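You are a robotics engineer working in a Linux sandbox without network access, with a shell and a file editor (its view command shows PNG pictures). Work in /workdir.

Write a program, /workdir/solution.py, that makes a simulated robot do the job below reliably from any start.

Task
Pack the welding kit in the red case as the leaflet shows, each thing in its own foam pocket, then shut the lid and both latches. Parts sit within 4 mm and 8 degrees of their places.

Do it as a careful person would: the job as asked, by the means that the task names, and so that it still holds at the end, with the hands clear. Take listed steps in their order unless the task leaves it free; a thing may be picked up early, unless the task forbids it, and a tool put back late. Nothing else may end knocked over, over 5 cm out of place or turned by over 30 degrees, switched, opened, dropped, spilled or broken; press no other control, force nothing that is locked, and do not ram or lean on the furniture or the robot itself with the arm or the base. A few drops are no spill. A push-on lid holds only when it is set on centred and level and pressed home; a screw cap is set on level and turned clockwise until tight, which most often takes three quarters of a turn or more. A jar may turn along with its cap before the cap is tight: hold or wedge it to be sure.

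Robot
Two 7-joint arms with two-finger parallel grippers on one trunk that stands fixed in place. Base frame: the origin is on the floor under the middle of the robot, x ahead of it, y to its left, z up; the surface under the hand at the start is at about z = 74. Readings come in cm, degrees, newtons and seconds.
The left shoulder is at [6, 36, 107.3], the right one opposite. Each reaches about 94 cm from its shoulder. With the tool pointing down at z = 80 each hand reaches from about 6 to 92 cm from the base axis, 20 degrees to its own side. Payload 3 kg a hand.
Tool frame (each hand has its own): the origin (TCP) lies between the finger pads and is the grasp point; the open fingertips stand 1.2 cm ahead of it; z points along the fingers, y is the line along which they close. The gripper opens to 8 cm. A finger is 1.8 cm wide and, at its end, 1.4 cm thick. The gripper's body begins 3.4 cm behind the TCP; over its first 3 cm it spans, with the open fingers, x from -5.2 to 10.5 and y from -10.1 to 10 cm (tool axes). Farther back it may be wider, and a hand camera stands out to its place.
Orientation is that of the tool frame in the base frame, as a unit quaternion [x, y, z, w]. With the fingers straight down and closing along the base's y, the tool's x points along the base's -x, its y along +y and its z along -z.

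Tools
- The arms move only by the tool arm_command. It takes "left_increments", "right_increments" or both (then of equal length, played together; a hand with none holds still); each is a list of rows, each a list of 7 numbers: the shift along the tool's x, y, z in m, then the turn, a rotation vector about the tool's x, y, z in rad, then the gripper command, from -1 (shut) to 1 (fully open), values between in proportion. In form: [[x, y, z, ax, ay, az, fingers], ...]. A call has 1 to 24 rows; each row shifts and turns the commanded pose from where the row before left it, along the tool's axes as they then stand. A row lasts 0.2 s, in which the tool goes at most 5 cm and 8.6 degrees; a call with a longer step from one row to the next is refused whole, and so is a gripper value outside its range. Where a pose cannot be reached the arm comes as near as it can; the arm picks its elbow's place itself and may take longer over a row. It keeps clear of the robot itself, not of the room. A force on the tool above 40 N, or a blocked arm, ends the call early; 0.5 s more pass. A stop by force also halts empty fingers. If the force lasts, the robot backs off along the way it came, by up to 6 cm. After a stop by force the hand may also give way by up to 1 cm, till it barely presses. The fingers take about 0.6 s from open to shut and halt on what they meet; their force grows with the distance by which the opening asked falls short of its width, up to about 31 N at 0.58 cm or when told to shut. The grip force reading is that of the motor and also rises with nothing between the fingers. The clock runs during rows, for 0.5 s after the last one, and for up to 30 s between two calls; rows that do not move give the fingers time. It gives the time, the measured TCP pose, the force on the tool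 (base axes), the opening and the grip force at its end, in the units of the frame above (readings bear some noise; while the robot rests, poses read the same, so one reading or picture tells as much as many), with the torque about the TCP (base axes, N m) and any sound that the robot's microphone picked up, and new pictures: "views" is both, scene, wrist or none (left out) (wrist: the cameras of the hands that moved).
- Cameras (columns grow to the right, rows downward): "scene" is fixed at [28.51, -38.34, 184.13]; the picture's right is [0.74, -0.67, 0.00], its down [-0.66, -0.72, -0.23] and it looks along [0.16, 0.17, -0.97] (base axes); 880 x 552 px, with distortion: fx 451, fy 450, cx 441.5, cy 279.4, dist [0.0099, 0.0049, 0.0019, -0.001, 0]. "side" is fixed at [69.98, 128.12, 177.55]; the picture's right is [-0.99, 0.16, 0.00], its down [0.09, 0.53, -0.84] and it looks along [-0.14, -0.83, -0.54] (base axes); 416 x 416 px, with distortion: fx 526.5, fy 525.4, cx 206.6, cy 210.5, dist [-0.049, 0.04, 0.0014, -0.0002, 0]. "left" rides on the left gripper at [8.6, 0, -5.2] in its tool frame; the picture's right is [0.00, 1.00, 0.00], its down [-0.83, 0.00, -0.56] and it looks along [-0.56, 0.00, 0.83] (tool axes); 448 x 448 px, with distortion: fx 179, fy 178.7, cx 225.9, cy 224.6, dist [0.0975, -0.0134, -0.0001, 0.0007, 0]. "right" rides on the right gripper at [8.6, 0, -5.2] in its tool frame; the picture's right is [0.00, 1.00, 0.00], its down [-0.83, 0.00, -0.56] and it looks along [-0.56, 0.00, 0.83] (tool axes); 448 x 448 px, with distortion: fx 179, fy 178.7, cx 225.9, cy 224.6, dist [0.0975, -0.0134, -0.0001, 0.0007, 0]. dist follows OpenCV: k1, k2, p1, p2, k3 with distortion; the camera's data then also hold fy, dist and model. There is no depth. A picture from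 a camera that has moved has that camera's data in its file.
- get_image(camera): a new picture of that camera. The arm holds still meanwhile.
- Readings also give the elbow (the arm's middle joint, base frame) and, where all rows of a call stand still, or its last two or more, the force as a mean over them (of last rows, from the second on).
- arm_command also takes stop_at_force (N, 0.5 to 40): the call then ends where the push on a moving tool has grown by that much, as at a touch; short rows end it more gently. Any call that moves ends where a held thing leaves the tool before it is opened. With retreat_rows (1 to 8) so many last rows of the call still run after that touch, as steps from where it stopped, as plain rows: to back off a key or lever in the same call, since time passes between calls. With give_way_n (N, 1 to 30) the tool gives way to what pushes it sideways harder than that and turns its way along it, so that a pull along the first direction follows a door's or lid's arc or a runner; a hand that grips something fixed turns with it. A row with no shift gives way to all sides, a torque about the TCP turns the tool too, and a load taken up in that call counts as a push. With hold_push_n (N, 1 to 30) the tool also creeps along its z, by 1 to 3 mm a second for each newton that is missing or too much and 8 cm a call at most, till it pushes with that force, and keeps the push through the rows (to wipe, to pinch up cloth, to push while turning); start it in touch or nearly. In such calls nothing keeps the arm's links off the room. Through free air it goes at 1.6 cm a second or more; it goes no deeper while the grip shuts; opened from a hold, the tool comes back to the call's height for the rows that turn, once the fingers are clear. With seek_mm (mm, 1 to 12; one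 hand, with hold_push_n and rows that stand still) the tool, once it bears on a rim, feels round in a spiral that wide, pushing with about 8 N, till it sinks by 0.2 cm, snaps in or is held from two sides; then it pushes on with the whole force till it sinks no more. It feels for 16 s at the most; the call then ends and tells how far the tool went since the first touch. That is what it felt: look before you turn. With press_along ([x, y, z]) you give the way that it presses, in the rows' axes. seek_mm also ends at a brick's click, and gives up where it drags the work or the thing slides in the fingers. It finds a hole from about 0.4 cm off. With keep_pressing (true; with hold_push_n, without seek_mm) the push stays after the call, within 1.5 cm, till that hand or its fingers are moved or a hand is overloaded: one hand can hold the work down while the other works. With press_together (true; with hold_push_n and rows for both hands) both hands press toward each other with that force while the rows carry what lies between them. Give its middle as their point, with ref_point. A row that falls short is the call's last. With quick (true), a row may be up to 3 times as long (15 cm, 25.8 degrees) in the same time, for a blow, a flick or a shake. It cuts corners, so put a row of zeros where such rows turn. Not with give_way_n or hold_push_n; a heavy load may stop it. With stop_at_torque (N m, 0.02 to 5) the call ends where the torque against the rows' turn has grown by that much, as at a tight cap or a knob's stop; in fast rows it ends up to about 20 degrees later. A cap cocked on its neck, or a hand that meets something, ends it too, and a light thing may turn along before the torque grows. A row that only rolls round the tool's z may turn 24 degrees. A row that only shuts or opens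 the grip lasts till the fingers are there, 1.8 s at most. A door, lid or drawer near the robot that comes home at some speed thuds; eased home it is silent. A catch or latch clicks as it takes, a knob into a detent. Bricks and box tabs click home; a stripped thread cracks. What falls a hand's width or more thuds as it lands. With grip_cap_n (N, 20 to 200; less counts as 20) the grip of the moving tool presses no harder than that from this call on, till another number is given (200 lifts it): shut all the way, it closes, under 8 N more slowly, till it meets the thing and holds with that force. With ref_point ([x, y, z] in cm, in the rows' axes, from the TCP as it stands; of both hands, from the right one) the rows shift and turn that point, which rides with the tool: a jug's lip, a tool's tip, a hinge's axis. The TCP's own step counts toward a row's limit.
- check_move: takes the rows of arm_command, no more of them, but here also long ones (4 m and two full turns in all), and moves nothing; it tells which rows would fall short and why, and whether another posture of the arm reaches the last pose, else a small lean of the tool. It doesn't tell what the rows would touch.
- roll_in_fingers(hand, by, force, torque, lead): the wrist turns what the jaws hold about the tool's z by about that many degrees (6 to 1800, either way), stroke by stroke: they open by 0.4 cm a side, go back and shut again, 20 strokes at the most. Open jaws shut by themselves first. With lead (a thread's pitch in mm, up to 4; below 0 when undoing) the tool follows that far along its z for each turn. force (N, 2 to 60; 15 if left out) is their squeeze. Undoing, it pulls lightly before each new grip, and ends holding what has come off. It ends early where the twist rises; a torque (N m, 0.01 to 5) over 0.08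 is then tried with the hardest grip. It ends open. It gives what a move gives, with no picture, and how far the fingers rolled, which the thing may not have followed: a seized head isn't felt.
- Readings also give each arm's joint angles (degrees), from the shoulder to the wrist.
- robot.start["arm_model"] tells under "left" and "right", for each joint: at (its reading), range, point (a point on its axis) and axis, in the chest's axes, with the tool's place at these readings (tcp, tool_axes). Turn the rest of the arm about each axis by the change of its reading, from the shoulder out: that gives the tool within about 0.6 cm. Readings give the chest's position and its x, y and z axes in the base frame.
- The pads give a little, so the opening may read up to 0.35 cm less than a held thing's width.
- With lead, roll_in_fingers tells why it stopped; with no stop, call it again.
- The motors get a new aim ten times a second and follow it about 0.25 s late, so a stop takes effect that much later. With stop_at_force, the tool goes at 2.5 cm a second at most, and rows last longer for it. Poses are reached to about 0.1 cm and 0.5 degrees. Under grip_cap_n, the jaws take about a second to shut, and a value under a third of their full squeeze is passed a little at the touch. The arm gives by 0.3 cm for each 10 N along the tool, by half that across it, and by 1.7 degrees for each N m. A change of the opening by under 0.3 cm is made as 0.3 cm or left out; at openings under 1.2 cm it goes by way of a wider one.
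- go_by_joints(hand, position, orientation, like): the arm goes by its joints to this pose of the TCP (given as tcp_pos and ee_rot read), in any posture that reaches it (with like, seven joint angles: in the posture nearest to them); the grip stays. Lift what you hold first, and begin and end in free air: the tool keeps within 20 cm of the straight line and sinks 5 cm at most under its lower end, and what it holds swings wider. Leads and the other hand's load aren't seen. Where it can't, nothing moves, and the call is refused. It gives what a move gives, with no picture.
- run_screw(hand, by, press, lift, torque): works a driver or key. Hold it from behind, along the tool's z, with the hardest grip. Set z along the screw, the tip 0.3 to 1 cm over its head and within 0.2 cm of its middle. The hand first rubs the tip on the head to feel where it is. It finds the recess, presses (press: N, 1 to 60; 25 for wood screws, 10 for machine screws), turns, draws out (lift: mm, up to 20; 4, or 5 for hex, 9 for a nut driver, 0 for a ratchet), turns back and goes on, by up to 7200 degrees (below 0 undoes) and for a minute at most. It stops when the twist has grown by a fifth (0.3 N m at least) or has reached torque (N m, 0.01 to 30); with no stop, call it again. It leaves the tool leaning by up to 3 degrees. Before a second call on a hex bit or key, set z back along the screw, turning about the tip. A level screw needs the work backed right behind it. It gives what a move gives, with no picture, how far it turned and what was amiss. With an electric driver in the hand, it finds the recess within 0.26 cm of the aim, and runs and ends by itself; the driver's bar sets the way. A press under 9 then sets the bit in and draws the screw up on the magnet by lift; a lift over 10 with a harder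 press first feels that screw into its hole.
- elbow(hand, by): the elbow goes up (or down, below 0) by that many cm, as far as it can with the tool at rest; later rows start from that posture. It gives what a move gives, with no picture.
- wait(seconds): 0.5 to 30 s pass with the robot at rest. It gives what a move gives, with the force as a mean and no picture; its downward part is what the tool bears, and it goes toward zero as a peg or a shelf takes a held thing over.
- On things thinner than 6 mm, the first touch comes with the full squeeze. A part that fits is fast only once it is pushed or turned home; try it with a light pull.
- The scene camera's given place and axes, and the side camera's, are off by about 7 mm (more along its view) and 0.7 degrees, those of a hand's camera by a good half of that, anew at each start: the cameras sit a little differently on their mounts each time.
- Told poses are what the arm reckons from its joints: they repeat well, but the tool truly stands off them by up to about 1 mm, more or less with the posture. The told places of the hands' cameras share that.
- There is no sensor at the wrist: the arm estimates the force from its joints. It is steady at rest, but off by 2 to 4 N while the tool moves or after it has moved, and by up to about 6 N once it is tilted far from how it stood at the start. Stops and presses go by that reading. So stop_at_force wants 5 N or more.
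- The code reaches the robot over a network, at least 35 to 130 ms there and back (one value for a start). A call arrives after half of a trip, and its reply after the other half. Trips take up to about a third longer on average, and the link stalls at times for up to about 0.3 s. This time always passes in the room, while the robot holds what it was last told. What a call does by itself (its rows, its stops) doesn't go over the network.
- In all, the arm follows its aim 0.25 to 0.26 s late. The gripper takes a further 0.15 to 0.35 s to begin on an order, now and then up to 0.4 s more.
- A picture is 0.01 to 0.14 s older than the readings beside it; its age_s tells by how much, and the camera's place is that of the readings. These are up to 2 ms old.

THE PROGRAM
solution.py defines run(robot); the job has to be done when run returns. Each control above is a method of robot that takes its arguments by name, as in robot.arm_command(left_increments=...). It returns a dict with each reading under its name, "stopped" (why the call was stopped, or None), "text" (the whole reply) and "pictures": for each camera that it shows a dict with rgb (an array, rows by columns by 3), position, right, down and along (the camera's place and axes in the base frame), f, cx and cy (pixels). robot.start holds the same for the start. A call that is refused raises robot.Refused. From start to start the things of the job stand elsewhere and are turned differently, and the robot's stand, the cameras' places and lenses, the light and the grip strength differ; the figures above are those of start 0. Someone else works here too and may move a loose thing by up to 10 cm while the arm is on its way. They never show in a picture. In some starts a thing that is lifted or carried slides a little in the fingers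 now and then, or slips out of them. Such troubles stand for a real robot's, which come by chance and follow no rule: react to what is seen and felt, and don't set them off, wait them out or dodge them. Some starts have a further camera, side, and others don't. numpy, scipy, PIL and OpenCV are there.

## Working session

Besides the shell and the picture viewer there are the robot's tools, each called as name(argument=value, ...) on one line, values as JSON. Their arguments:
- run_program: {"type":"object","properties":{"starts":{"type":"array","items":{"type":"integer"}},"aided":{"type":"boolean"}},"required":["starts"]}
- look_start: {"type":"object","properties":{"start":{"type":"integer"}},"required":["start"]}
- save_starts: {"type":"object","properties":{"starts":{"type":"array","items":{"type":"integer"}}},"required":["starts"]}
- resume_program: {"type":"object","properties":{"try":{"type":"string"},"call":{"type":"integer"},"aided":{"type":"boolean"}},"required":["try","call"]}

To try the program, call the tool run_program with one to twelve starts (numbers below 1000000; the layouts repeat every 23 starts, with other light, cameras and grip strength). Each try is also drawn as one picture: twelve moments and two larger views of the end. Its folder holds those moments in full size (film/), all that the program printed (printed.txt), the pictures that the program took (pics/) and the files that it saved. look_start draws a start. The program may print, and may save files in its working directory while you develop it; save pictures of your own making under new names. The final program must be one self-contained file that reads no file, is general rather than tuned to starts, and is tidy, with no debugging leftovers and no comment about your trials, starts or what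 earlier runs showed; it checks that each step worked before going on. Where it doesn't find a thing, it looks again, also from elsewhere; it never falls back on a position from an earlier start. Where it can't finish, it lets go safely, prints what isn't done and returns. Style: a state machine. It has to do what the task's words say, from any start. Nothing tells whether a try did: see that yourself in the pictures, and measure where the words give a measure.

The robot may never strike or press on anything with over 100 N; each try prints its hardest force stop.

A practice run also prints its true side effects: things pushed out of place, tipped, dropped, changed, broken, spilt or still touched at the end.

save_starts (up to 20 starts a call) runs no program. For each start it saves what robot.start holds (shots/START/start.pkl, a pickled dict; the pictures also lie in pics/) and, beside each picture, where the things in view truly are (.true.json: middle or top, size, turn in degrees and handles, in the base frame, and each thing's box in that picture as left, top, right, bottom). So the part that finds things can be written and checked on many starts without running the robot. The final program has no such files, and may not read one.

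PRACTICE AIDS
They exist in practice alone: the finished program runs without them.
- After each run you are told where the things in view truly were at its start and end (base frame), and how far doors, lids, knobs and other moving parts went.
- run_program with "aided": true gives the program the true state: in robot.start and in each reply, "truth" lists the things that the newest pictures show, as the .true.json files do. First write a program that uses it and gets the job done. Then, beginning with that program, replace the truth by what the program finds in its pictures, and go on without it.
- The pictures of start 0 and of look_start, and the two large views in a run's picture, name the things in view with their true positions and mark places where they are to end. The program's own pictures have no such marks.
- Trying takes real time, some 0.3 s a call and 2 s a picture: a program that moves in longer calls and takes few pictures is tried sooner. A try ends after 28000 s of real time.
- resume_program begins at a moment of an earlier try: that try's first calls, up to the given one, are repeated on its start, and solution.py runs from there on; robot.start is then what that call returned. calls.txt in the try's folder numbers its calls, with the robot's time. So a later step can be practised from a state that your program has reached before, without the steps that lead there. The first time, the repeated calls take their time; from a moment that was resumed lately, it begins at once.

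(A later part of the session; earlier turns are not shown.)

```bash
cd /workdir && cat src/f_plan.py
```

```text
# ---------------------------------------------------------------------------- planning

TILTS = (0, -8, 8, -15, 15, -22, 22, -28, 28, -34, 34, -40, 40, 46, 52, 58)
BODY_CORNERS, FINGER_CORNERS = cloud(BODIES["right"], 20), cloud(fingers(0), 20)


@dataclass(eq=False)
class Grasp:
    """The tool's frame in a part's, before the fingers close and after. A plain one is fit for packing."""
    before: np.ndarray
    after: np.ndarray
    width: float
    span: float
    cost: float = 0.0
    lift: float = 0.5
    rise: float = 4.5
    flat: float = 0.0
    plain: bool = True

    def load(self, kind):
        return Load(kind, inverse(self.after), self.width)

    def way(self, pose):
        """The poses by which the tool leaves a part at a pose: up, then back along itself or flatter."""
        at = pose @ self.before
        lifted = shift(z=self.lift) @ at
        return [at, lifted, shift(*(-self.flat * unit(at[:2, 2]))) @ lifted @ shift(z=self.rise / at[2, 2])]


@lru_cache(None)
def tilted_tool(tilt, sink):
    """A tilted tool with its tips at height 0, centred on their lowest stretch; and how long that is."""
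    pad = np.array([(x, 0, z) for x in np.linspace(-0.9, 0.9, 19) for z in np.linspace(-1.2, FINGERTIP, 25)])
    tilted = tool((0, 0, 0)) @ spin(y=tilt)
    x, _, z = carry(tilted, pad).T
    sunk = x[z < z.min() + sink]
    return shift(-(sunk.min() + sunk.max()) / 2, 0, -z.min()) @ tilted, np.ptp(sunk)


@lru_cache(None)
def grasps(kind):
    """All the ways to take a part of this kind, the best first."""
    result = []
    for grip, tilt in itertools.product(kind.grips, TILTS):
        tilted, sunk = tilted_tool(tilt, min(1.3, kind.height - grip.at[2]))
        variants = ([(0, 0, 0)] + [(skew, 0, 0) for skew in grip.skews] + [(0, lean, 0) for lean in grip.leans]
                    + [(0, 0, offset) for offset in grip.offsets])
        for skew, lean, offset in variants:
            span = (grip.width + sunk * abs(np.sin(np.radians(skew)))) / np.cos(np.radians(skew))
            rise = max(0.0, (span / 2 + 2) * abs(np.sin(np.radians(lean))) + 0.2 - grip.at[2])
            cost = (0.08 * (abs(tilt) + abs(skew)) + 0.3 * abs(lean) + 6 * abs(offset) + 0.6 * np.hypot(*grip.at[:2])
                    + 3 * max(0.0, grip.at[2] + 1.2 - kind.height))
            for yaw in grip.yaws if span + 0.6 < FULL_OPENING else ():
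                before, after = (frame(np.add(grip.at, (0, 0, rise)), (0, 0, yaw + off))
                                 @ frame((offset, 0, 0), (lean, 0, 0)) @ tilted for off in (skew, 0))
                if not skew or distance(kind.solids, carry(before, cloud(fingers(span + 0.6), 0.5))).min() > 0.05:
                    grasp = Grasp(before, after, grip.width, span, cost + 3 * bool(yaw % 15), 1.6 if skew else 0.5,
                                  plain=abs(tilt) <= 28 and not (skew or lean or offset or yaw % 15))
                    result += [grasp] + [replace(grasp, cost=grasp.cost + 1, rise=2.3 - grasp.lift, flat=flat, plain=False)
                                         for flat in (0, 2.5) if tilt >= 15]
    return sorted(result, key=lambda grasp: grasp.cost)


@lru_cache(None)
def presses(kind):
    """All the ways to press on a part of this kind with the shut fingers."""
    result = []
    for top, yaw, tilt in itertools.product(kind.tops, range(0, 360, 15), (0, 15, 28, 40, 46, 52)):
        pose = frame(np.subtract(top, (0, 0, 0.2)), (0, 0, yaw)) @ tilted_tool(tilt, 0.05)[0]
        result.append(Grasp(pose, pose, 0, 0, 0.08 * tilt + 0.4 * np.hypot(*top[:2]), 0.8, 0.2, tilt / 25, False))
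    return result


def rests(load):
    """The ways to set a load down, the best first: a cost, how many regrasps follow, and its direction that is up."""
    kind = load.kind
    sways = [sway for sway in (0, -7, 7, -14, 14, -20, 20) if abs(sway) <= kind.sway]
    ups = np.vstack([kind.ups @ (spin(y=sway) @ load.pose)[:3, :3].T for sway in sways])
    lowest = np.minimum((BODY_CORNERS @ ups.T).min(0) - 0.3, (FINGER_CORNERS @ ups.T).min(0))
    clear = (lowest > (carry(load.pose, kind.shell) @ ups.T).min(0) + 0.1) & (ups[:, 2] < -0.47) & (np.abs(ups[:, 1]) < 0.3)
    ways = [(25 * regrasps + 0.4 * abs(sway), regrasps, up) for (sway, regrasps), up
            in zip(itertools.product(sways, (0, 1, 1, 2, 2, 2)), ups @ load.pose[:3, :3])]
    return sorted(itertools.compress(ways, clear), key=lambda way: way[0])


def tumbled_grasps(kind, pose, most=2):
    """The ways to take a part that lies in any way, after which at most so many regrasps stand it up."""
    result = []
    for core in moved(pose, kind.cores):
        shell = core.shell(0.3)
        for (normal, section), sink in itertools.product(core.sections(), (1.2, 0.8, 0.5, 0.3)):
            rise, tips = np.degrees(np.arcsin(np.clip(normal[2], -1, 1))), section[:, 2].max() - sink
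            middle = section[section[:, 2] > tips].mean(0)
            for lean in {0, int(np.clip(rise, -12, 12))} if abs(rise) < (20 if core.round else 46) else ():
                across = frame(middle, (0, 0, bearing(normal) - 90)) @ spin(x=lean)
                aligned = frame(middle, turn_between(normal, across[:3, 1])) @ shift(*-middle) @ pose
                if not kind.repeat:
                    by_ends = abs(normal @ pose[:3, 2]) > 0.5
                    aligned = aligned @ spin(z=bearing(aligned[2]) if by_ends else bearing(normal @ pose[:3, :3]) - 90)
                cost = (0.25 * abs(rise - lean) + 0.3 * abs(lean) + 5 * (1.2 - sink)
                        + 0.6 * np.linalg.norm(middle - carry(pose, kind.middle)))
                for tilt, offset in [*zip(TILTS, itertools.repeat(0)), *itertools.product((0, -15, 15, 28), (-0.55, 0.55))]:
                    at = across @ shift(offset, 0, tips - middle[2]) @ tilted_tool(tilt, sink)[0]
                    result.append(Grasp(inverse(pose) @ at, inverse(aligned) @ at, np.ptp(shell @ normal),
                                        np.ptp(shell @ across[:3, 1]), cost + 0.08 * abs(tilt) + 6 * abs(offset), 1.8, plain=False))
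    rooms = Arm.hand_room("right", np.array([grasp.before for grasp in result]), kind.solids,
                          [grasp.span + 0.6 for grasp in result])
    ways = [(grasp, rests(grasp.load(kind))) for grasp in itertools.compress(result, rooms > 0.05)]
    return sorted((replace(grasp, cost=grasp.cost + rest[0][0]) for grasp, rest in ways if rest and rest[0][1] <= most),
                  key=lambda grasp: grasp.cost)


def grasps_of(part):
    return tumbled_grasps(part.kind, part.pose) if part.fallen else grasps(part.kind)


def plain_grasps(kind):
    return [grasp for grasp in grasps(kind) if grasp.plain]


def held(load):
    """The grasp in which a load is."""
    return Grasp(inverse(load.pose), inverse(load.pose), load.width, load.width)


@dataclass(frozen=True)
class LidHold:
    """An arm holds the lid by a latch's lip, with a tilt that changes from low to open.

    The flap folds as the lid is raised and unfolds as it is lowered, so that it twists less in the fingers.
    """
    arm: Arm
    latch: float
    tilts: tuple
    low: float
    FOLD, UPRIGHT = 35, 12

    def pose(self, case, angle, fold=0.0):
        at = carry(lid_frame(angle) @ flap_frame(self.latch, fold), (-3.7, 0, -0.7))
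        return case @ tool(at) @ spin(y=np.interp(angle, (self.low + 30, LID_OPEN), self.tilts))

    def swing(self, start, end, fold, step=2.5):
        """The lid's angles and the flap's folds on the way from start to end."""
        angles = np.linspace(start, end, int(abs(end - start) / step) + 2)
        return list(zip(angles, np.clip(fold + angles - start, 0, self.FOLD)))

    def unfolding(self, case):
        """The poses through which the shut fingertips stand the open lid's flap upright."""
        hinge = (lid_frame(LID_OPEN) @ flap_frame(self.latch, 0))[:3, 3]
        arc = [carry(spin(y=angle), (-4.4, 0, 0)) - (0, 0, 1) for angle in np.linspace(10, 83, 8)]
        return [case @ tool(hinge + corner) @ spin(y=self.tilts[1]) @ shift(0.9, 0, -FINGERTIP)
                for corner in [(-5.2, 0, 7), (-5.2, 0, 0), *arc, (-3, 0, 7)]]

    @property
    def firm(self):
        return abs(self.arm.width - 3.0) < 0.4


@dataclass
class Pick:
    """A planned pick. With a pull, the shut fingers only press on the part and draw it that far."""
    arm: Arm
    part: Part
    grasp: Grasp
    opening: float
    hold: LidHold = None
    direct: bool = False
    pull: np.ndarray = None


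class Router:
    """Finds the postures through which an arm can swing, as it is now, without touching."""

    LEVERS = np.array([1.1, 1.1, 0.9, 0.8, 0.35, 0.35, 0.18])
    WANTED, LEAST = 0.9, 0.45

    def __init__(self, arm, solids, hazard, chance):
        self.arm, self.solids, self.hazard, self.chance = arm, solids, hazard, chance

    def room(self, angles, enough=1.2):
        arm = self.arm
        return arm.room_in(np.array(angles), self.solids, max(arm.opening, arm.width), arm.load, enough)

    def lengths(self, a, b):
        return np.linalg.norm((a - b) * self.LEVERS, axis=-1)

    def route(self, goal, twist=0.0):
        """The stops on the way to the goal, as poses and postures."""
        (end,), (reachable,) = self.arm.postures([goal], twist)
        reachable = reachable and self.room([end])[0] > -0.1
        path = reachable and self.connect(self.arm.angles, end)
        for height in (11, 24) if self.arm.load else (24,):
            if reachable and not path:
                out, back = self.escape(self.arm.angles, height), self.escape(end, height)
                middle = self.connect(out[-1], back[-1])
                path = middle and self.shorten(out[:-1] + middle + back[-2::-1])
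        if not path:
            raise NoWay(f"the {self.arm.side} arm has no clear way")
        legs = [np.abs(b - a).max() / 25 if self.arm.load else self.lengths(a, b) / 45 for a, b in zip(path, path[1:])]
        stops = np.vstack([np.linspace(a, b, 2 + int(count))[1:] for a, b, count in zip(path, path[1:], legs)])
        return list(zip([*self.arm.chain(stops)[2][:-1], goal], stops))

    def clear(self, a, b, rooms, wanted):
        """Whether a leg keeps the wanted room, or near its ends about the rooms that they have."""
        gone = np.linspace(0, self.lengths(a, b), 3 + int(self.lengths(a, b) / 1.2))
        needed = [np.maximum(room - 0.15, np.minimum(0.1, room - 0.15 + 0.1 * way))
                  for room, way in zip(rooms, (gone, gone[::-1]))]
        return (self.room(np.linspace(a, b, len(gone))) >= np.minimum(wanted, np.min(needed, 0))).all()

    def vias(self, ends):
        """Poses above and behind the ends of a way and, for a load, on the level round about."""
        vias = [pose @ shift(z=-back) for pose in ends for back in (7, 15)]
        vias += [shift(*(-back * unit(pose[:2, 2])), up) @ pose for pose in ends for back, up in ((4, 0), (8, 2), (14, 7))]
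        for pose, facing, up, back in itertools.product(ends, ends, (4, 10, 20), (0, 14)):
            vias.append(shift(*(pose[:3, 3] - facing[:3, 3] + (-back, 0, up))) @ facing)
        if self.arm.load:
            start, end = (ends @ self.arm.load.pose)[:, :3, 3]
            spots = plane_points(shift(*end[:2]), *[np.arange(-64, 65, 8)] * 2, max(start[2], end[2])).reshape(-1, 3)
            detours = cdist(spots, [start, end]).sum(1) - np.linalg.norm(end - start)
            for spot in spots[(detours < 22) & (self.hazard(spots) < 2)]:
                vias += [shift(*(spot - start)) @ ends[0], shift(*(spot - end)) @ ends[1]]
        return vias

    def costs(self, nodes):
        """The cost of each leg: its length and, for a load, the harm that a fall on it would do."""
        costs = self.lengths(nodes[:, None], nodes) + 4
        if self.arm.load:
            a, b = np.triu_indices(len(nodes), 1)
            ways = np.linspace(nodes[a], nodes[b], 6).reshape(-1, 7)
            places = (self.arm.chain(ways)[2] @ self.arm.load.pose)[:, :3, 3].reshape(6, -1, 3)
            harm = self.hazard((places[1:] + places[:-1]) / 2) * np.linalg.norm(np.diff(places, axis=0), axis=-1)
            costs[a, b] = costs[b, a] = costs[a, b] + harm.sum(0)
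        return costs

    def connect(self, start, end):
        """The cheapest clear path from one posture to another; legs are checked as they are needed."""
        angles, reachable = self.arm.postures(self.vias(self.arm.chain(np.array([start, end]))[2]))
        nodes = np.vstack([start, end, angles[reachable & (self.room(angles) > 0.5)]])
        rooms, costs, checked = self.room(nodes), self.costs(nodes), set()
        for _ in range(150 + len(nodes)):
            before, path = dijkstra(costs, indices=1, return_predecessors=True)[1], [0]
            if before[0] < 0:
                break
            while path[-1] != 1:
                path.append(before[path[-1]])
            for a, b in set(zip(path, path[1:])) - checked:
                if not self.clear(nodes[a], nodes[b], rooms[[a, b]], self.WANTED):
                    costs[a, b] = costs[b, a] = 0
                    break
                checked.add((a, b))
            else:
                return list(nodes[path])
        return None

    def random_steps(self, angles):
        """For each posture a short step of the joints that shifts and turns the tool about a few axes."""
        shape = (len(angles), 6)
        twists = self.chance.uniform(-1, 1, shape) * (self.chance.random(shape) < 0.55) * (3.5, 3.5, 3.5, 6, 6, 10)
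        return (twists[:, None] @ np.linalg.pinv(self.arm.slopes(angles)[1], 0.02))[:, 0]

    def escape(self, start, height):
        """Short steps from a posture out into the open: through roomy ones, upward, and away from those tried."""
        arm = self.arm
        nodes, parents, rooms, tried = start[None], [0], self.room([start]), np.zeros((0, 7))
        heights, crowding = arm.chain(nodes)[2][:, 2, 3], np.zeros(1)

        def nearness(a, b):
            return np.exp(-(self.lengths(a[:, None], b) / 3) ** 2).sum(1)

        for _ in range(300):
            order = np.argsort(0.12 * crowding - np.minimum(rooms, 1.4) - 0.2 * heights)
            if heights[order[0]] > max(heights[0] + height / 3, BENCH_HEIGHT + height) and rooms[order[0]] > 1.3:
                break
            sources = np.resize(order[:3], 45)
            steps = self.random_steps(nodes[sources])
            ends, halfway = nodes[sources] + steps, nodes[sources] + steps / 2
            found = self.room(np.vstack([ends, halfway]), 1.4).reshape(2, -1).min(0)
            good = (found > np.minimum(self.LEAST, rooms[sources] - 0.01)) & arm.in_range(ends, 3)
            crowding += nearness(nodes, nodes[order[:3]])
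            tried = np.vstack([tried, nodes[order[:3]]])
            if good.any():
                nodes, parents = np.vstack([nodes, ends[good]]), parents + list(sources[good])
                rooms, heights = np.r_[rooms, found[good]], np.r_[heights, arm.chain(ends[good])[2][:, 2, 3]]
                crowding = np.r_[crowding, nearness(ends[good], tried)]
< truncated lines 287-379 >
...ats[untried], solids, openings[untried], enough=0.3)
                costs[untried] = np.where(rooms > margin / 2, 4 * height + 5 * (0.3 - rooms), np.inf)
                heights[untried] = height
                untried &= np.isinf(costs)
        costs += self.jitter(len(seats)) + [0.004 * apart(seat, tool(seat[:3, 3]))[1] for seat in seats]
        return [(costs[row].min(), shift(z=heights[row][costs[row].argmin()]) @ turns[costs[row].argmin()])
                for row in same.reshape(len(options), -1)]

    def pickups(self, arm, kind, options, pose, solids):
        """For each grasp: the cost of taking a part at a pose with it, and how wide to open for that."""
        ways = np.array([grasp.way(pose) for grasp in options])
        ways = np.concatenate([ways, (ways[:, 1:2] + ways[:, 2:]) / 2], 1)
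        spans, margins = np.array([(grasp.span, 0.1 if grasp.plain else 0.03) for grasp in options]).T
        costs, openings = np.full(len(ways), np.inf), np.zeros(len(ways))
        free = np.clip(kind.skin.clearance(solids, pose[None], 1)[0] - 0.05, -0.3, 0.2)
        needed = (-np.inf if has_fallen(pose) else free, free, free, free)
        for play in (1.2, 0.6):
            chosen = np.flatnonzero(np.isinf(costs) & (spans + play <= FULL_OPENING))
            least = np.full(len(ways), 0.4)
            for stage, extra in enumerate((0, 0, 0.5, 0)):
                rooms = arm.room(ways[chosen, stage], solids, spans[chosen] + play, enough=0.4 + extra)
                carried = ways[chosen, stage] @ np.reshape([inverse(options[k].after) for k in chosen], (-1, 4, 4))
                least[chosen] = np.minimum(least[chosen], rooms - extra)
                chosen = chosen[(rooms > margins[chosen]) & (kind.skin.clearance(solids, carried, 0.3) > needed[stage])]
            costs[chosen] = [options[k].cost + 8 * (0.4 - least[k]) + 2 * (1.2 - play) for k in chosen]
            openings[chosen] = spans[chosen] + play
        for k in np.flatnonzero(np.isfinite(costs)):
            at = ways[k, 0]
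            costs[k] += 0.004 * apart(at, tool(at[:3, 3]))[1] + 0.04 * np.linalg.norm(at[:3, 3] - arm.shoulder)
        return costs + self.jitter(len(ways)), openings

    def picks(self, part, options, holds, pose=None):
        """The ways to take a part with these grasps while the lid is held so, each with its cost."""
        result = []
        for hold in filter(None, holds) if self.scene.behind_lid(part) else holds:
            for arm in [self.other(hold.arm)] if hold else self.arms:
                solids, enough = self.obstacles(arm, hold, part), len(result) + 30
                for batch in (options[first:first + 800] for first in range(0, len(options), 800)):
                    if len(result) < enough:
                        costs, openings = self.pickups(arm, part.kind, batch, part.pose if pose is None else pose, solids)
                        result += [(costs[k], Pick(arm, part, batch[k], openings[k], hold))
                                   for k in np.flatnonzero(np.isfinite(costs))]
        return sorted(result, key=lambda way: way[0])

    def direct_pick(self, part, pocket):
        """The best pick after which the part can go straight into its pocket."""
        ways, totals = self.picks(part, plain_grasps(part.kind), [None]), []
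        for arm in self.arms:
            own = [(cost, pick) for cost, pick in ways if pick.arm is arm]
            if own:
                packings = self.insertions(arm, [pick.grasp for _, pick in own], pocket)
                totals += [(cost + more, pick) for (cost, pick), (more, _) in zip(own, packings) if np.isfinite(more)]
        return replace(min(totals, key=lambda way: way[0])[1], direct=True) if totals else None

    def holds(self, hold):
        """The lid as it is now, left open, and held by any other arm."""
        others = [other for other in self.lid_holds() if not hold or other.arm is not hold.arm]
        return [hold] + [None] * bool(hold) + others

    def staged_pick(self, part, holds):
        """The best pick after which the part can be set down where it is easy to take."""
        ways = self.picks(part, grasps_of(part), holds)
        ways.sort(key=lambda way: way[0] + 3 * (way[1].hold is not holds[0]))
        for _, pick in ways[:3] + ways[3::len(ways) // 4 + 1]:
            if self.resting_place(pick.arm, pick.grasp.load(part.kind), part.pose, pick.hold, part) is not None:
                return pick
        return None

    def pull(self, part, holds):
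        """The shortest way to draw a part along the bench to where it can be picked."""
        kind = part.kind
        starts = self.picks(part, presses(kind), holds) if kind.tops else []
        options = list({pick.grasp: None for _, pick in starts})
        around = self.scene.fixtures(LID_OPEN)[1:] + self.scene.things(part)
        for length in (4, 7, 10) if starts else ():
            ways = []
            for yaw in kind.pulls:
                step = (part.pose @ spin(z=yaw))[:3, 0] * length
                poses = np.array([shift(*step * share) @ part.pose for share in np.linspace(0, 1, length + 1)])
                rooms = kind.skin.clearance(around, poses, 0.5)
                if rooms.min() > rooms[0] - 0.1 and self.scene.on_bench(poses[-1]):
                    ends = {(pick.arm, pick.hold, pick.grasp): cost for cost, pick in self.picks(part, options, holds, poses[-1])}
                    drags = [(cost + ends[pick.arm, pick.hold, pick.grasp], pick) for cost, pick in starts
                             if (pick.arm, pick.hold, pick.grasp) in ends]
                    after = drags and self.picks(part, grasps(kind), holds, poses[-1])
                    if len(after) > 3:
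                        cost, pick = min(drags, key=lambda way: way[0])
                        ways.append((cost + 2 * after[3][0], replace(pick, opening=0, pull=step)))
            if ways:
                return min(ways, key=lambda way: way[0])[1]
        return None

    def pick(self, part, pocket, hold=None):
        """The best way to get a part: straight into its pocket, else by a resting place, else by a pull."""
        if part.fallen:
            return self.staged_pick(part, self.holds(hold))
        return (self.direct_pick(part, pocket) or self.staged_pick(part, self.holds(hold))
                or self.pull(part, self.holds(hold)))

    def fetch(self, hold):
        """While the lid is held low: a pick of any part that cannot be taken with the lid open."""
        parts = [part for part in self.scene.loose if part.kind.grips and not part.staged
                 and carry(inverse(self.scene.case), part.pose[:3, 3])[0] > HINGE[0]]
        parts.sort(key=lambda part: (not part.views, KIT.index(part.kind)))
        return next(filter(None, (self.staged_pick(part, [hold]) for part in parts
                                  if not self.picks(part, grasps_of(part), [None]))), None)

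    def clear_up(self, part, hold):
        """A pick that takes a near neighbour of a part away."""
        gaps = {other: distance(other.solids, carry(part.pose, part.kind.shell)).min()
                for other in self.scene.loose if other is not part and other.kind.grips}
        near = sorted((other for other in gaps if gaps[other] < 5), key=gaps.get)
        return next(filter(None, (self.staged_pick(other, self.holds(hold)) for other in near)), None)

    def spots(self, arm, load, up, near, hold=None, without=None):
        """Frames on the bench in which the load can be let go with its direction up turned up, the best first."""
        scene, kind = self.scene, load.kind
        spots = plane_points(scene.bench, np.arange(-18, 25, 2.0), np.arange(-42, 48, 2.0), -FOAM_HEIGHT).reshape(-1, 3)
        things = scene.fixtures(LID_OPEN)[1:] + scene.things(without)
        spots = spots[distance(things, spots + (0, 0, 1.5)) > 3]
        turns = np.array([spin(z=yaw) @ kind.laid(np.eye(4), up) for yaw in range(0, 360, 15 if kind.repeat else 45)])
        poses = (np.array([shift(x, y) for x, y, _ in spots]).reshape(-1, 1, 4, 4) @ turns).reshape(-1, 4, 4)
        bounds = moved(scene.bench, [box(-40, -20.6, -60, 150, -5, 5), box(10, 48, -27, 27, -5, 5), box(-40, 48, 46, 90, -5, 5)])
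        rooms = Skin(cloud(kind.solids, 1.5), 3).clearance(things + bounds, poses, 4 if up[2] > 0.99 else 7)
        costs = (0.04 * np.linalg.norm((poses - near)[:, :3, 3], axis=1) - rooms + self.jitter(len(poses))
                 + 0.2 * np.maximum(carry(inverse(scene.bench), poses[:, :3, 3])[:, 0] - 13, 0))
        poses = poses[[k for k in np.argsort(costs) if rooms[k] > 1.0]]
        solids = self.obstacles(arm, hold, without)
        for first in range(0, len(poses), 200):
            batch = poses[first:first + 200]
            batch = batch[arm.room(batch @ inverse(load.pose), solids, load.width + 1.2) > 0.1]
            yield from (pose for pose in batch[::len(batch) // 5 + 1]
                        if np.isfinite(self.pickups(arm, kind, [held(load)], pose, solids)[0][0]))

    def resting_place(self, arm, load, near, hold=None, without=None):
        """A frame in which the load can be let go, to be packed from there or else turned further upright."""
        kind, later = load.kind, self.scene.fixtures(LID_OPEN) + self.scene.things(without)
        for _, regrasps, up in rests(load)[:1]:
            if regrasps:
                next_grasps = dict.fromkeys(self.arms, tumbled_grasps(
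                    kind, kind.settled(kind.laid(np.eye(4), up)), regrasps - 1)[:100])
            else:
                pocket, options = next(pocket for pocket in self.scene.empty_pockets() if pocket.kind is kind), plain_grasps(kind)
                next_grasps = {hand: [grasp for grasp, (cost, _) in zip(options, self.insertions(hand, options, pocket, 0.12, without))
                                      if np.isfinite(cost)] for hand in self.arms}
            for pose in self.spots(arm, load, up, near, hold, without):
                if any(np.isfinite(self.pickups(hand, kind, choice, kind.settled(pose), later)[0]).sum() > 1
                       for hand, choice in next_grasps.items() if choice):
                    return pose
        return None

    def any_place(self, arm):
        """A frame in which an arm can let go of its load, whatever is to follow."""
        for _, _, up in rests(arm.load):
            for pose in self.spots(arm, arm.load, up, arm.pose):
                return pose
        raise NoWay(f"there is no place to set the {arm.load.kind.name} down")

    def lid_holds(self, lows=(12, 20, 30)):
        """For each arm that can, its best way of taking the lid down to one of these angles."""
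        scene, holds = self.scene, []
        for arm in self.arms:
            choices = itertools.product(lows, LATCHES, (0, -15, 15, 30), (-10, -25, -40, -55))
            others = scene.things() + self.other(arm).solids(self.other(arm).parking)
            for low, latch, *tilts in sorted(choices, key=lambda c: (
                    2 * c[0] - 1.5 * c[1] * np.sign(arm.shoulder[1]) + 0.4 * abs(c[2]) + 0.2 * abs(c[3]))):
                hold = LidHold(arm, latch, tuple(tilts), low)
                stages = hold.swing(LID_OPEN, low, 0, 25) + hold.swing(low, LID_OPEN, 0, 25)[1:]
                poses = [hold.pose(scene.case, *stage) for stage in stages]
                around = [poses[end] @ shift(z=-4) for end in (0, -1)] + (hold.unfolding(scene.case) if low else [])
                if arm.postures(poses + around)[1].all() and all(
                        arm.room(pose, scene.fixtures(angle, []) + others, 5)[0] > 0.3
                        for pose, (angle, _) in zip(poses, stages)):
                    holds.append(hold)
                    break
        return holds

    def shutting_hold(self):
        holds = self.lid_holds((0,))
        if not holds:
            raise NoWay("no arm can take the lid all the way down")
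        return holds[int(self.whim) % len(holds)]

    def touch(self, pocket):
        """An arm, a pose and an opening with which the fingertips rest on top of a packed part, if there are any."""
        kind, seat = pocket.kind, level(self.scene.case, FOAM_TOP) @ self.scene.packed[pocket]
        grip = kind.grips[0]
        top, opening = kind.tops[0] if kind.tops else (0, 0, kind.height), max(0.0, grip.width - 2)
        poses = np.array([seat @ frame(top, (0, 0, yaw)) @ tilted_tool(tilt, 0.05)[0]
                          for tilt in TILTS[:9] for yaw in grip.yaws])
        ways = []
        for arm in self.arms:
            solids = self.obstacles(arm, None, pocket)
            good = np.all([arm.room(shift(z=up) @ poses, solids, opening) > 0.05 for up in (0, 4)], axis=0)
            ways += [(slant(pose) + 0.1 * apart(pose, arm.aim)[0], arm, pose) for pose in poses[good]]
        return (*min(ways, key=lambda way: way[0])[1:], opening) if ways else None

    def latch_push(self, latch):
        """An arm, the poses through which its shut fingertips fold a latch down, and the twist of its forearm.

        The fingers lean as they must. Very near its shoulder, an arm reaches only with its wrist turned outward.
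        """
        corners = np.array([(x, y, FINGERTIP) for x in (-0.9, 0.9) for y in (-1.4, 1.4)])
        angles, leans = np.array([-50, *range(-10, 91, 10)]), np.array([-15, -9, -4, 3, 10, 18, 26, 34])

        def pose(angle, hand):
            tips = carry(hand, corners)
            lead = tips @ (1, 0, -1)
            point = np.add((-12.9, latch, 3.1), carry(spin(y=-angle), (-2.8, 0, 0.15)))
            return self.scene.case @ shift(*(point - tips[lead > lead.max() - 0.1].mean(0))) @ hand

        for aside, twisted in ((0, 0), (14, 0), (21, 0), (0, 130), (7, 130), (27, 0), (33, 0)):
            ways = []
            for arm, yaw, side, twist in itertools.product(self.arms, (0, 180, -15, 15, 165, 195), {aside, -aside},
                                                           {twisted, -twisted}):
                hand = tool((0, 0, 0), yaw, (side, 0, 0))
                poses = np.array([pose(angle, spin(y=lean) @ hand) for angle in angles for lean in leans])
                solids = self.scene.fixtures(0, []) + self.other(arm).solids(self.other(arm).parking)
                postures, good = arm.postures(poses, twist)
                good = (good & (arm.room_in(postures, solids, 0) > 0.05)).reshape(-1, len(leans)) & (leans < 87 - angles[:, None])
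                chosen = good.argmax(1) + len(leans) * np.arange(len(angles))
                if good.any(1).all() and np.abs(np.diff(postures[chosen], axis=0)).max() < 45:
                    cost = leans[good.argmax(1)].max() + abs((yaw + 90) % 180 - 90) + 0.01 * yaw + 9 * self.jitter(1)[0]
                    ways.append((cost, arm, list(poses[chosen]), twist))
            if ways:
                return min(ways, key=lambda way: way[0])[1:]
        raise NoWay("no arm reaches the latch")
```

```bash
cd /workdir && sed -n 283,382p src/f_plan.py
```

```text
            if good.any():
                nodes, parents = np.vstack([nodes, ends[good]]), parents + list(sources[good])
                rooms, heights = np.r_[rooms, found[good]], np.r_[heights, arm.chain(ends[good])[2][:, 2, 3]]
                crowding = np.r_[crowding, nearness(ends[good], tried)]
        path = [order[0]]
        while path[-1]:
            path.append(parents[path[-1]])
        return list(nodes[path[::-1]])

    def shorten(self, path):
        """Leaves out the stops that can be cut off with hardly less room."""
        rooms, kept = self.room(path), [0]
        while kept[-1] < len(path) - 1:
            a = kept[-1]
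            kept.append(next((b for b in range(len(path) - 1, a + 1, -1) if self.clear(
                path[a], path[b], rooms[[a, b]], min(self.WANTED, rooms[a + 1:b].min() - 0.05))), a + 1))
        return [path[k] for k in kept]


class Planner:
    """Finds routes, viewpoints, grasps and resting places that the arms can take without touching."""

    PLACE_HOVER = 4.3
    RELEASE = 0.4

    def __init__(self, scene, arms):
        self.scene, self.arms = scene, arms
        self.chance = np.random.default_rng(0)
        self.whim = 0.0

    def other(self, arm):
        return self.arms[arm is self.arms[0]]

    def jitter(self, count):
        """Random costs, so that a step that has failed is planned differently."""
        return self.whim * self.chance.random(count)

    def obstacles(self, arm, hold=None, without=None, lid=LID_OPEN):
        """What is in an arm's way while the other one holds the lid, or is parked with the lid at that angle."""
        other = self.other(arm)
        pose = hold.pose(self.scene.case, hold.low) if hold else other.parking
        return self.scene.fixtures(hold.low if hold else lid) + self.scene.things(without) + other.solids(pose)

    def obstacles_now(self, arm):
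        return self.scene.fixtures() + self.scene.things() + self.other(arm).solids()

    def route(self, arm, goal, twist=0.0):
        """A way that also stays above any small thing that has not been seen yet."""
        bench, *solids = self.obstacles_now(arm)
        lowest = arm.hand_room(arm.side, np.array([arm.aim, goal]), [bench], arm.opening, arm.load, 5).min()
        solids.append(bench.moved(shift(z=np.clip(lowest - 1.2, 0, 3.5))))
        return Router(arm, solids, self.scene.hazard, self.chance).route(goal, twist)

    def retreat(self, arm):
        """The roomiest pose a little way up or back from where an arm has stopped."""
        back = -unit(arm.pose[:3, 2] * (1, 1, 0))
        poses = [shift(*(back * far + (0, 0, up))) @ arm.pose for far, up in ((0, 3), (2, 2), (3, 0), (0, 1), (0, 0))]
        return poses[arm.room(poses, self.obstacles_now(arm), arm.width, arm.load).argmax()]

    def viewpoint(self, arms, target, far, hold=None, facing=None, oblique=0.0):
        """An arm and a pose from which its camera sees a point from about so far and so oblique."""
        poses, costs = [], []
        for yaw, tilt, up, scale in itertools.product(range(0, 360, 30), (0, 20, -20), (0, 17, 34), (1, 1.35, 1.8)):
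            pose = tool((0, 0, 0), yaw) @ spin(y=tilt)
            way = (pose @ spin(y=up - CAMERA_SLANT))[:3, 2]
            poses.append(shift(*(target - way * far * scale - pose[:3, :3] @ CAMERA_AT)) @ pose)
            costs.append(abs(CAMERA_SLANT - up - tilt - oblique) + 0.6 * abs(tilt) + 0.2 * up + 60 * (scale - 1))
        best = (np.inf, None, None)
        for arm in arms:
            solids = self.obstacles(arm, hold, lid=self.scene.lid)
            totals = (np.array(costs) + 10 * self.jitter(len(costs)) + 0.3 * np.linalg.norm(target - arm.shoulder)
                      + [0.15 * apart(pose, arm.aim if facing is None else facing)[1] for pose in poses])
            for batch in np.array_split(np.argsort(totals), 9):
                rooms = arm.room([poses[k] for k in batch], solids, FULL_OPENING)
                good = [k for k, room in zip(batch, rooms) if room > 1.2 and poses[k][2, 3] > BENCH_HEIGHT + 6
                        and not hidden(solids, carry(poses[k], CAMERA_AT), target[None] + (0, 0, 1), 0, 0.75).any()]
                if good:
                    best = min(best, (totals[good[0]], arm, poses[good[0]]), key=lambda option: option[0])
                    break
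        if best[1] is None:
            raise NoWay("no camera gets a view of that place")
        return best[1:]

    def insertions(self, arm, options, pocket, margin=0.1, without=None):
        """For each grasp: the cost of packing with it, and the part's frame in the pocket's as it is let go."""
        kind = pocket.kind
        solids = self.obstacles(arm, None, without)
        turns = [spin(z=yaw) for yaw in np.arange(0, 360, kind.repeat or 15)]
        seats = np.array([[self.scene.case @ pocket.pose @ turn @ grasp.after for turn in turns] for grasp in options])
        seats, same = np.unique(np.round(seats.reshape(-1, 4, 4), 6) + 0.0, axis=0, return_inverse=True)
        openings = np.zeros(len(seats))
        openings[same.ravel()] = np.repeat([grasp.width + self.RELEASE for grasp in options], len(turns))
        costs, heights = np.full(len(seats), np.inf), np.zeros(len(seats))
        untried = arm.room(shift(z=kind.depth + self.PLACE_HOVER) @ seats, solids, openings) > margin + 0.4
        for height in np.arange(0, kind.depth - margin - 0.1, 0.1):
            if untried.any():
                rooms = arm.room(shift(z=height) @ seats[untried], solids, openings[untried], enough=0.3)
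                costs[untried] = np.where(rooms > margin / 2, 4 * height + 5 * (0.3 - rooms), np.inf)
                heights[untried] = height
                untried &= np.isinf(costs)
```

```bash
cd /workdir && cat src/d_arm.py
```

```text
# ---------------------------------------------------------------------------- the arms

class Setback(Exception):
    """A step did not work out as planned."""


class NoWay(Setback):
    """No move could be planned."""


@dataclass
class Load:
    """A part in the fingers: its frame in the tool's, its width, and how well the camera saw it there."""
    kind: Kind
    pose: np.ndarray
    width: float
    agreement: float = 0.0


class Arm:
    """One arm: its readings, its kinematics with the elbow up, and its moves."""

    BODY = {side: Skin(cloud(body, 1.1), 3.5) for side, body in BODIES.items()}
    FINGER = Skin(cloud(FINGER, 0.4), 1.2)
    ELBOW_PLAY = np.array([0.5, 0.5, 1, 1, 1, 1.5, 1.5, 1.5, 1.5, 1.5, 1])
    CENTRING = np.array([0, 0, 1.0, 0, 0.15, 0, 0])
    JOINT_MARGINS = np.array([[10, -10], [8, -8], [20, -20], [30, -3], [20, -20], [8, -8], [10, -10]])

    def __init__(self, robot, side):
        self.robot, self.side = robot, side
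        model = robot.start["arm_model"][side]
        chest = frame(robot.start["chest position"])
        chest[:3, :3] = np.transpose(robot.start["chest axes"])
        self.rest_angles = np.array(model["at"], float)
        self.limits = np.array(model["range"], float) + self.JOINT_MARGINS
        self.pivots = carry(chest, model["point"])
        self.axes = unit(np.array(model["axis"]) @ chest[:3, :3].T)
        self.shoulder, self.sense = self.pivots[0], np.sign(self.axes[0, 2])
        self.column = disc(11, -35, 8).moved(frame(self.shoulder))
        self.parking = tool(self.shoulder + (32, 0, 20))
        self.sounds = ""
        self.read(robot.start)
        self.camera = inverse(self.pose) @ camera_frame(robot.start["pictures"][side])
        self.mount = np.eye(4)
        self.load = None
        self.rest_pose = self.aim = self.pose
        self.opening = min(self.width, FULL_OPENING)

    def read(self, reply):
        self.reply = reply
        self.pose = frame(reply[self.side + "_tcp_pos"],
                          Rotation.from_quat(reply[self.side + "_ee_rot"]).as_rotvec(degrees=True))
        self.width = reply[self.side + "_width"]
        self.force = np.array(reply[self.side + "_contact_force"], float)
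        self.angles = np.array(reply[self.side + "_joint angles"], float)
        self.sounds += "".join(line for line in reply["text"].splitlines() if "heard" in line)

    def make_way(self, y):
        """Moves the parking place out on the arm's own side, if it lies within 27 cm of that y."""
        side = np.sign(self.shoulder[1])
        out = max(0.0, 27 - side * (self.shoulder[1] - y))
        self.parking = tool(self.shoulder + (32 - 0.4 * out, side * out, 20))

    @property
    def holds_load(self):
        return self.width > self.load.width - min(0.8, 0.6 * self.load.width)

    # Kinematics

    def chain(self, angles):
        """The joints' points and axes and the tool's pose, for each row of joint angles."""
        motion = np.tile(np.eye(4), (len(angles), 1, 1))
        pivots, axes = [], []
        for pivot, axis, change in zip(self.pivots, self.axes, np.radians(angles - self.rest_angles).T):
            pivots.append(motion[:, :3, :3] @ pivot + motion[:, :3, 3])
            axes.append(motion[:, :3, :3] @ axis)
            step = np.tile(np.eye(4), (len(angles), 1, 1))
            step[:, :3, :3] = Rotation.from_rotvec(change[:, None] * axis).as_matrix()
            step[:, :3, 3] = pivot - step[:, :3, :3] @ pivot
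            motion = motion @ step
        return np.stack(pivots, 1), np.stack(axes, 1), motion @ self.rest_pose

    def slopes(self, angles):
        """The tool's pose, and how each joint shifts it (in units of 30 cm) and turns it."""
        pivots, axes, poses = self.chain(angles)
        return poses, np.concatenate([np.cross(axes, poses[:, None, :3, 3] - pivots) / 30, axes], 2)

    def postures(self, poses, twist=0.0):
        """The joint angles for each pose, with the forearm twisted by about so much, and whether they are well in range."""
        poses = np.array(poses)
        wrists = poses[:, :3, 3] - 21 * poses[:, :3, 2] - self.shoulder
        yaw = np.degrees(np.arctan2(-poses[:, 0, 1] - poses[:, 1, 0], poses[:, 1, 1] - poses[:, 0, 0]))
        middle, centre = self.limits[6].mean(), np.array([0.0, 0, 0, 0, twist, 0, 0])
        angles = np.tile([0.0, 0, 0, 160, twist, 10, 0] if twist else [0.0, 0, 0, 125, 0, 55, 0], (len(poses), 1))
        angles[:, 0] = self.sense * bearing(wrists.T)
        angles[:, 6] = self.sense * (bearing(wrists.T) - yaw) - twist
        for pull in np.geomspace(0.3, 3e-4, 14):
            reached, slopes = self.slopes(angles)
            twist = Rotation.from_matrix(poses[:, :3, :3] @ reached[:, :3, :3].transpose(0, 2, 1)).as_rotvec()
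            miss = np.c_[(poses - reached)[:, :3, 3] / 30, twist]
            change = np.linalg.solve(slopes @ slopes.transpose(0, 2, 1) + pull * np.diag(self.CENTRING + 0.02),
                                     slopes @ miss[..., None] - pull * (self.CENTRING * np.radians(angles - centre))[..., None])
            angles += np.degrees(np.clip(change[..., 0], -0.5, 0.5))
        angles[:, 6] = middle + (angles[:, 6] - middle + 180) % 360 - 180
        return angles, self.in_range(angles) & (np.abs(miss).max(1) < 0.002)

    def in_range(self, angles, excess=0.0):
        return ((angles >= self.limits[:, 0] - excess) & (angles <= self.limits[:, 1] + excess)).all(1)

    def links(self, angles):
        """Balls that cover the links: their middles for each row of joint angles, and their radii."""
        pivots, axes, _ = self.chain(angles)
        wrist, inward, back = pivots[:, 5], axes[:, 5] * self.sense, unit(pivots[:, 3] - pivots[:, 5])
        back = axes[:, 4] * np.sign((axes[:, 4] * back).sum(1, keepdims=True))
        balls = [(wrist + along * back + aside * inward, radius) for along, aside, radius in (
            (0, 1, 5.5), (0, 7.5, 5.8), (7, 7.5, 5.5), (14, 5, 6.5), (21, 1.5, 7), (29, 0, 7), (36, 0, 7.5))]
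        balls += [(pivots[:, 3] + aside * axes[:, 3], 7.5) for aside in (-5, 5)]
        balls += [(pivots[:, 2], 7.5), ((pivots[:, 2] + pivots[:, 0]) / 2, 7)]
        return np.stack([middle for middle, _ in balls], 1), np.array([radius for _, radius in balls])

    @classmethod
    def hand_room(cls, side, poses, solids, opening, load=None, enough=1.5):
        """How much room the hand of a side has to spare at each pose; below zero if it touches."""
        aside = np.zeros_like(poses)
        aside[:, :3, 3] = poses[:, :3, 1] * np.reshape(opening, (-1, 1)) / 2
        skins = [(poses, cls.BODY[side], 0.3), (poses + aside, cls.FINGER, 0), ((poses - aside) @ spin(z=180), cls.FINGER, 0)]
        spare = np.full(len(poses), float(enough))
        for at, skin, pad in skins + ([(poses @ load.pose, load.kind.skin, 0)] if load else []):
            free = spare > -0.5
            spare[free] = np.minimum(spare[free], skin.clearance(solids, at[free], enough + pad) - pad)
        return spare

    def link_room(self, angles, solids):
        middles, radii = self.links(angles)
        return (distance(solids, middles) - radii - self.ELBOW_PLAY).min(1)

    def room_in(self, angles, solids, opening, load=None, enough=1.5):
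        """How much room the whole arm has to spare in each posture."""
        return np.minimum(self.link_room(angles, solids),
                          self.hand_room(self.side, self.chain(angles)[2], solids + [self.column], opening, load, enough))

    def room(self, poses, solids, opening, load=None, enough=1.5):
        """How much room the whole arm has to spare at each pose; below zero where it cannot reach."""
        poses = np.reshape(poses, (-1, 4, 4))
        spare = self.hand_room(self.side, poses, solids + [self.column], opening, load, enough)
        free = spare > -0.3
        if free.any():
            angles, reachable = self.postures(poses[free])
            spare[free] = np.where(reachable, np.minimum(spare[free], self.link_room(angles, solids)), -1)
        return spare

    def solids(self, pose=None):
        """The arm as an obstacle, where it is or with its tool at a pose."""
        angles = self.angles[None] if pose is None else self.postures([pose])[0]
        (middles,), radii = self.links(angles)
        balls = [*zip(middles, radii), *((self.shoulder + aside * self.chain(angles)[1][0, 1], 7.7) for aside in (-6, 6))]
        hand = BODIES[self.side] + fingers(self.width)
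        hand += moved(self.load.pose, self.load.kind.solids) if self.load else []
        return (moved(self.pose if pose is None else pose, hand) + [self.column]
                + [disc(radius + 1, -radius, radius).moved(frame(middle)) for middle, radius in balls])

    # Moves

    def command(self, rows, **options):
        self.read(self.robot.arm_command(**{self.side + "_increments": rows}, **options))
        return self.reply["stopped"]

    def row(self, step=np.eye(4)):
        return [*map(float, step[:3, 3] / 100), *map(float, np.radians(turn_of(step))),
                float(np.clip(2 * self.opening / FULL_OPENING - 1, -1, 1))]

    def travel(self, *goals, step=2.0, turn=4.0, **options):
        """Goes straight through the poses, in rows of at most step and turn. Tells whether it was stopped."""
        poses = [self.aim]
        for goal in goals:
            start, change = poses[-1], inverse(poses[-1]) @ goal
            count = max(1, int(np.ceil(max(np.divide(apart(start, goal), (step, turn))) - 1e-6)))
            poses += [start @ frame(change[:3, 3] * share, turn_of(change) * share)
                      for share in np.arange(1, count + 1) / count]
        rows = [self.row(inverse(a) @ b) for a, b in zip(poses, poses[1:])]
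        for first in range(0, len(rows), 24):
            if self.command(rows[first:first + 24], **options):
                self.aim = self.pose
                return True
        self.aim = poses[-1]
        return False

    def move(self, *goals, **options):
        """Goes straight through the poses, where nothing should be in the way."""
        self.travel(*goals, **options)
        self.check_arrival()

    def glide(self, pose, angles):
        """Goes slowly, in rows, along the way that the joints would take to a pose in a posture."""
        self.move(*self.chain(np.linspace(self.angles, angles, 5))[2][1:-1], pose, step=1.6, turn=5)

    def swing(self, pose, angles):
        """Goes to a pose in a posture: by the joints, unless there is a load or the robot refuses that."""
        if self.load:
            self.glide(pose, angles)
            if np.abs(self.angles - angles).max() < 4:
                return
        try:
            self.read(self.robot.go_by_joints(hand=self.side, position=pose[:3, 3].tolist(), like=angles.tolist(),
                                              orientation=Rotation.from_matrix(pose[:3, :3]).as_quat().tolist()))
            self.aim = pose
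        except self.robot.Refused:
            self.glide(pose, angles)
        self.check_arrival()

    def check_arrival(self):
        far, angle = apart(self.pose, self.aim)
        if self.load and not self.holds_load:
            raise Setback(f"the {self.load.kind.name} has slipped out of the fingers")
        if self.reply["stopped"] or far > 1.0 or angle > 4:
            self.aim = self.pose
            raise Setback(f"the {self.side} arm did not get through ({self.reply['stopped'] or 'out of reach'})")

    def grip(self, opening, squeeze=200):
        self.opening = float(np.clip(opening, 0, FULL_OPENING))
        self.command([self.row()] * 4, grip_cap_n=squeeze)

    def release(self, gap):
        self.grip(self.load.width + gap + 0.2)
        self.load = None

    def lay_down(self):
        """Lowers the load onto whatever is under it and lets go."""
        self.travel(shift(z=BENCH_HEIGHT - self.aim[2, 3]) @ self.aim, step=0.3, stop_at_force=6)
        self.release(0.8)
        self.move(shift(z=5) @ self.aim, step=1)

    def look(self):
        self.command([self.row()], views="wrist")
        return View(self.reply["pictures"][self.side], self)
```

```bash
cd /workdir && cat tmp/t101.py; echo ------; cat tmp/t99.py; echo -----; cat tmp/sub.py; grep -n "twist" src/*.py
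```

```text
from why import *
import time
for k in map(int,sys.argv[1:]):
    sc,arms,pl=setup(k,0); sc.loose=[]; sc.lid=0; out=[]; t=time.time()
    for a in arms: a.pose=a.aim=a.parking; a.angles=a.postures([a.parking])[0][0]
    for l in S.LATCHES:
        try:
            a,arc,tw=pl.latch_push(l); q=a.postures(arc,tw)[0]
            out.append(f"{a.side[0]} tw{tw} yaw{S.heading(arc[0])-180:.0f} slant{min(map(S.slant,arc)):.0f}-{max(map(S.slant,arc)):.0f} step{np.abs(np.diff(q,axis=0)).max():.0f} j4 {q[:,3].min():.0f}-{q[:,3].max():.0f} j5 {q[:,4].min():.0f}..{q[:,4].max():.0f}")
            a.opening=a.width=0; out.append(str(len(pl.route(a,arc[0],tw))))
        except S.NoWay as e: out.append(str(e))
    print(k,sc.case[:2,3].round(),' | '.join(out),f'{time.time()-t:.0f}s',flush=True)
------
exec(open('t98.py').read().split('for arm in arms:')[0])
arm=arms[0]
solids = sc.fixtures(0, []) + pl.other(arm).solids(pl.other(arm).parking)
sides=np.arange(-8,41,4); L=[-24,-19,-15,-9,-4,3,10,18,26,34]
print('    ',''.join(f'{s:3d}' for s in sides))
out={}
for a in (-50,0,40,70,90):
    rows=[]
    for l in L:
        best=np.full(len(sides),-9.); fam=np.zeros(len(sides))
        for yaw in (0,180):
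          P=np.array([pose(a,S.spin(y=l)@S.tool((0,0,0),yaw,(s,0,0)),2.8) for s in sides])
          for tw in (0,130):
            q,ok=arm.postures(P,tw); r=np.where(ok,arm.room_in(q,solids,0),-9); fam=np.where(r>best,q[:,4],fam); best=np.maximum(best,r)
        rows.append(''.join('  .' if b<-.3 else f"{min(9,int(round(b*10))):2d}{'t' if f>90 else ' '}" for b,f in zip(best,fam)))
    out[a]=rows
for grp in ((-50,0,40),(70,90)):
  print(grp)
  for i,l in enumerate(L): print(f'{l:3d}',' | '.join(out[a][i] for a in grp))
-----
def sub(f,a,b,n=1):
    f='/workdir/'+f; s=open(f).read(); assert s.count(a)>=1,(f,a); open(f,'w').write(s.replace(a,b) if n==0 else s.replace(a,b,n))
def between(f,a,b,new):
    f='/workdir/'+f; s=open(f).read(); i=s.index(a); j=s.index(b,i) if b else len(s); open(f,'w').write(s[:i]+new+s[j:])
src/d_arm.py:90:    def postures(self, poses, twist=0.0):
src/d_arm.py:91:        """The joint angles for each pose, with the forearm twisted by about so much, and whether they are well in range."""
src/d_arm.py:95:        middle, centre = self.limits[6].mean(), np.array([0.0, 0, 0, 0, twist, 0, 0])
src/d_arm.py:96:        angles = np.tile([0.0, 0, 0, 160, twist, 10, 0] if twist else [0.0, 0, 0, 125, 0, 55, 0], (len(poses), 1))
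src/d_arm.py:98:        angles[:, 6] = self.sense * (bearing(wrists.T) - yaw) - twist
src/d_arm.py:101:            twist = Rotation.from_matrix(poses[:, :3, :3] @ reached[:, :3, :3].transpose(0, 2, 1)).as_rotvec()
src/d_arm.py:102:            miss = np.c_[(poses - reached)[:, :3, 3] / 30, twist]
src/f_plan.py:132:    The flap folds as the lid is raised and unfolds as it is lowered, so that it twists less in the fingers.
src/f_plan.py:189:    def route(self, goal, twist=0.0):
src/f_plan.py:191:        (end,), (reachable,) = self.arm.postures([goal], twist)
src/f_plan.py:260:        twists = self.chance.uniform(-1, 1, shape) * (self.chance.random(shape) < 0.55) * (3.5, 3.5, 3.5, 6, 6, 10)
src/f_plan.py:261:        return (twists[:, None] @ np.linalg.pinv(self.arm.slopes(angles)[1], 0.02))[:, 0]
src/f_plan.py:329:    def route(self, arm, goal, twist=0.0):
src/f_plan.py:334:        return Router(arm, solids, self.scene.hazard, self.chance).route(goal, twist)
src/f_plan.py:577:        """An arm, the poses through which its shut fingertips fold a latch down, and the twist of its forearm.
src/f_plan.py:590:        for aside, twisted in ((0, 0), (14, 0), (21, 0), (0, 130), (7, 130), (27, 0), (33, 0)):
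src/f_plan.py:592:            for arm, yaw, side, twist in itertools.product(self.arms, (0, 180, -15, 15, 165, 195), {aside, -aside},
src/f_plan.py:593:                                                           {twisted, -twisted}):
src/f_plan.py:597:                postures, good = arm.postures(poses, twist)
src/f_plan.py:602:                    ways.append((cost, arm, list(poses[chosen]), twist))
src/g_job.py:65:    def go(self, arm, goal, twist=0.0):
src/g_job.py:70:        for pose, angles in self.planner.route(arm, goal, twist):
src/g_job.py:520:        arm, arc, twist = self.planner.latch_push(self.unlatched[-1])
src/g_job.py:522:        self.go(arm, arc[0], twist)
```

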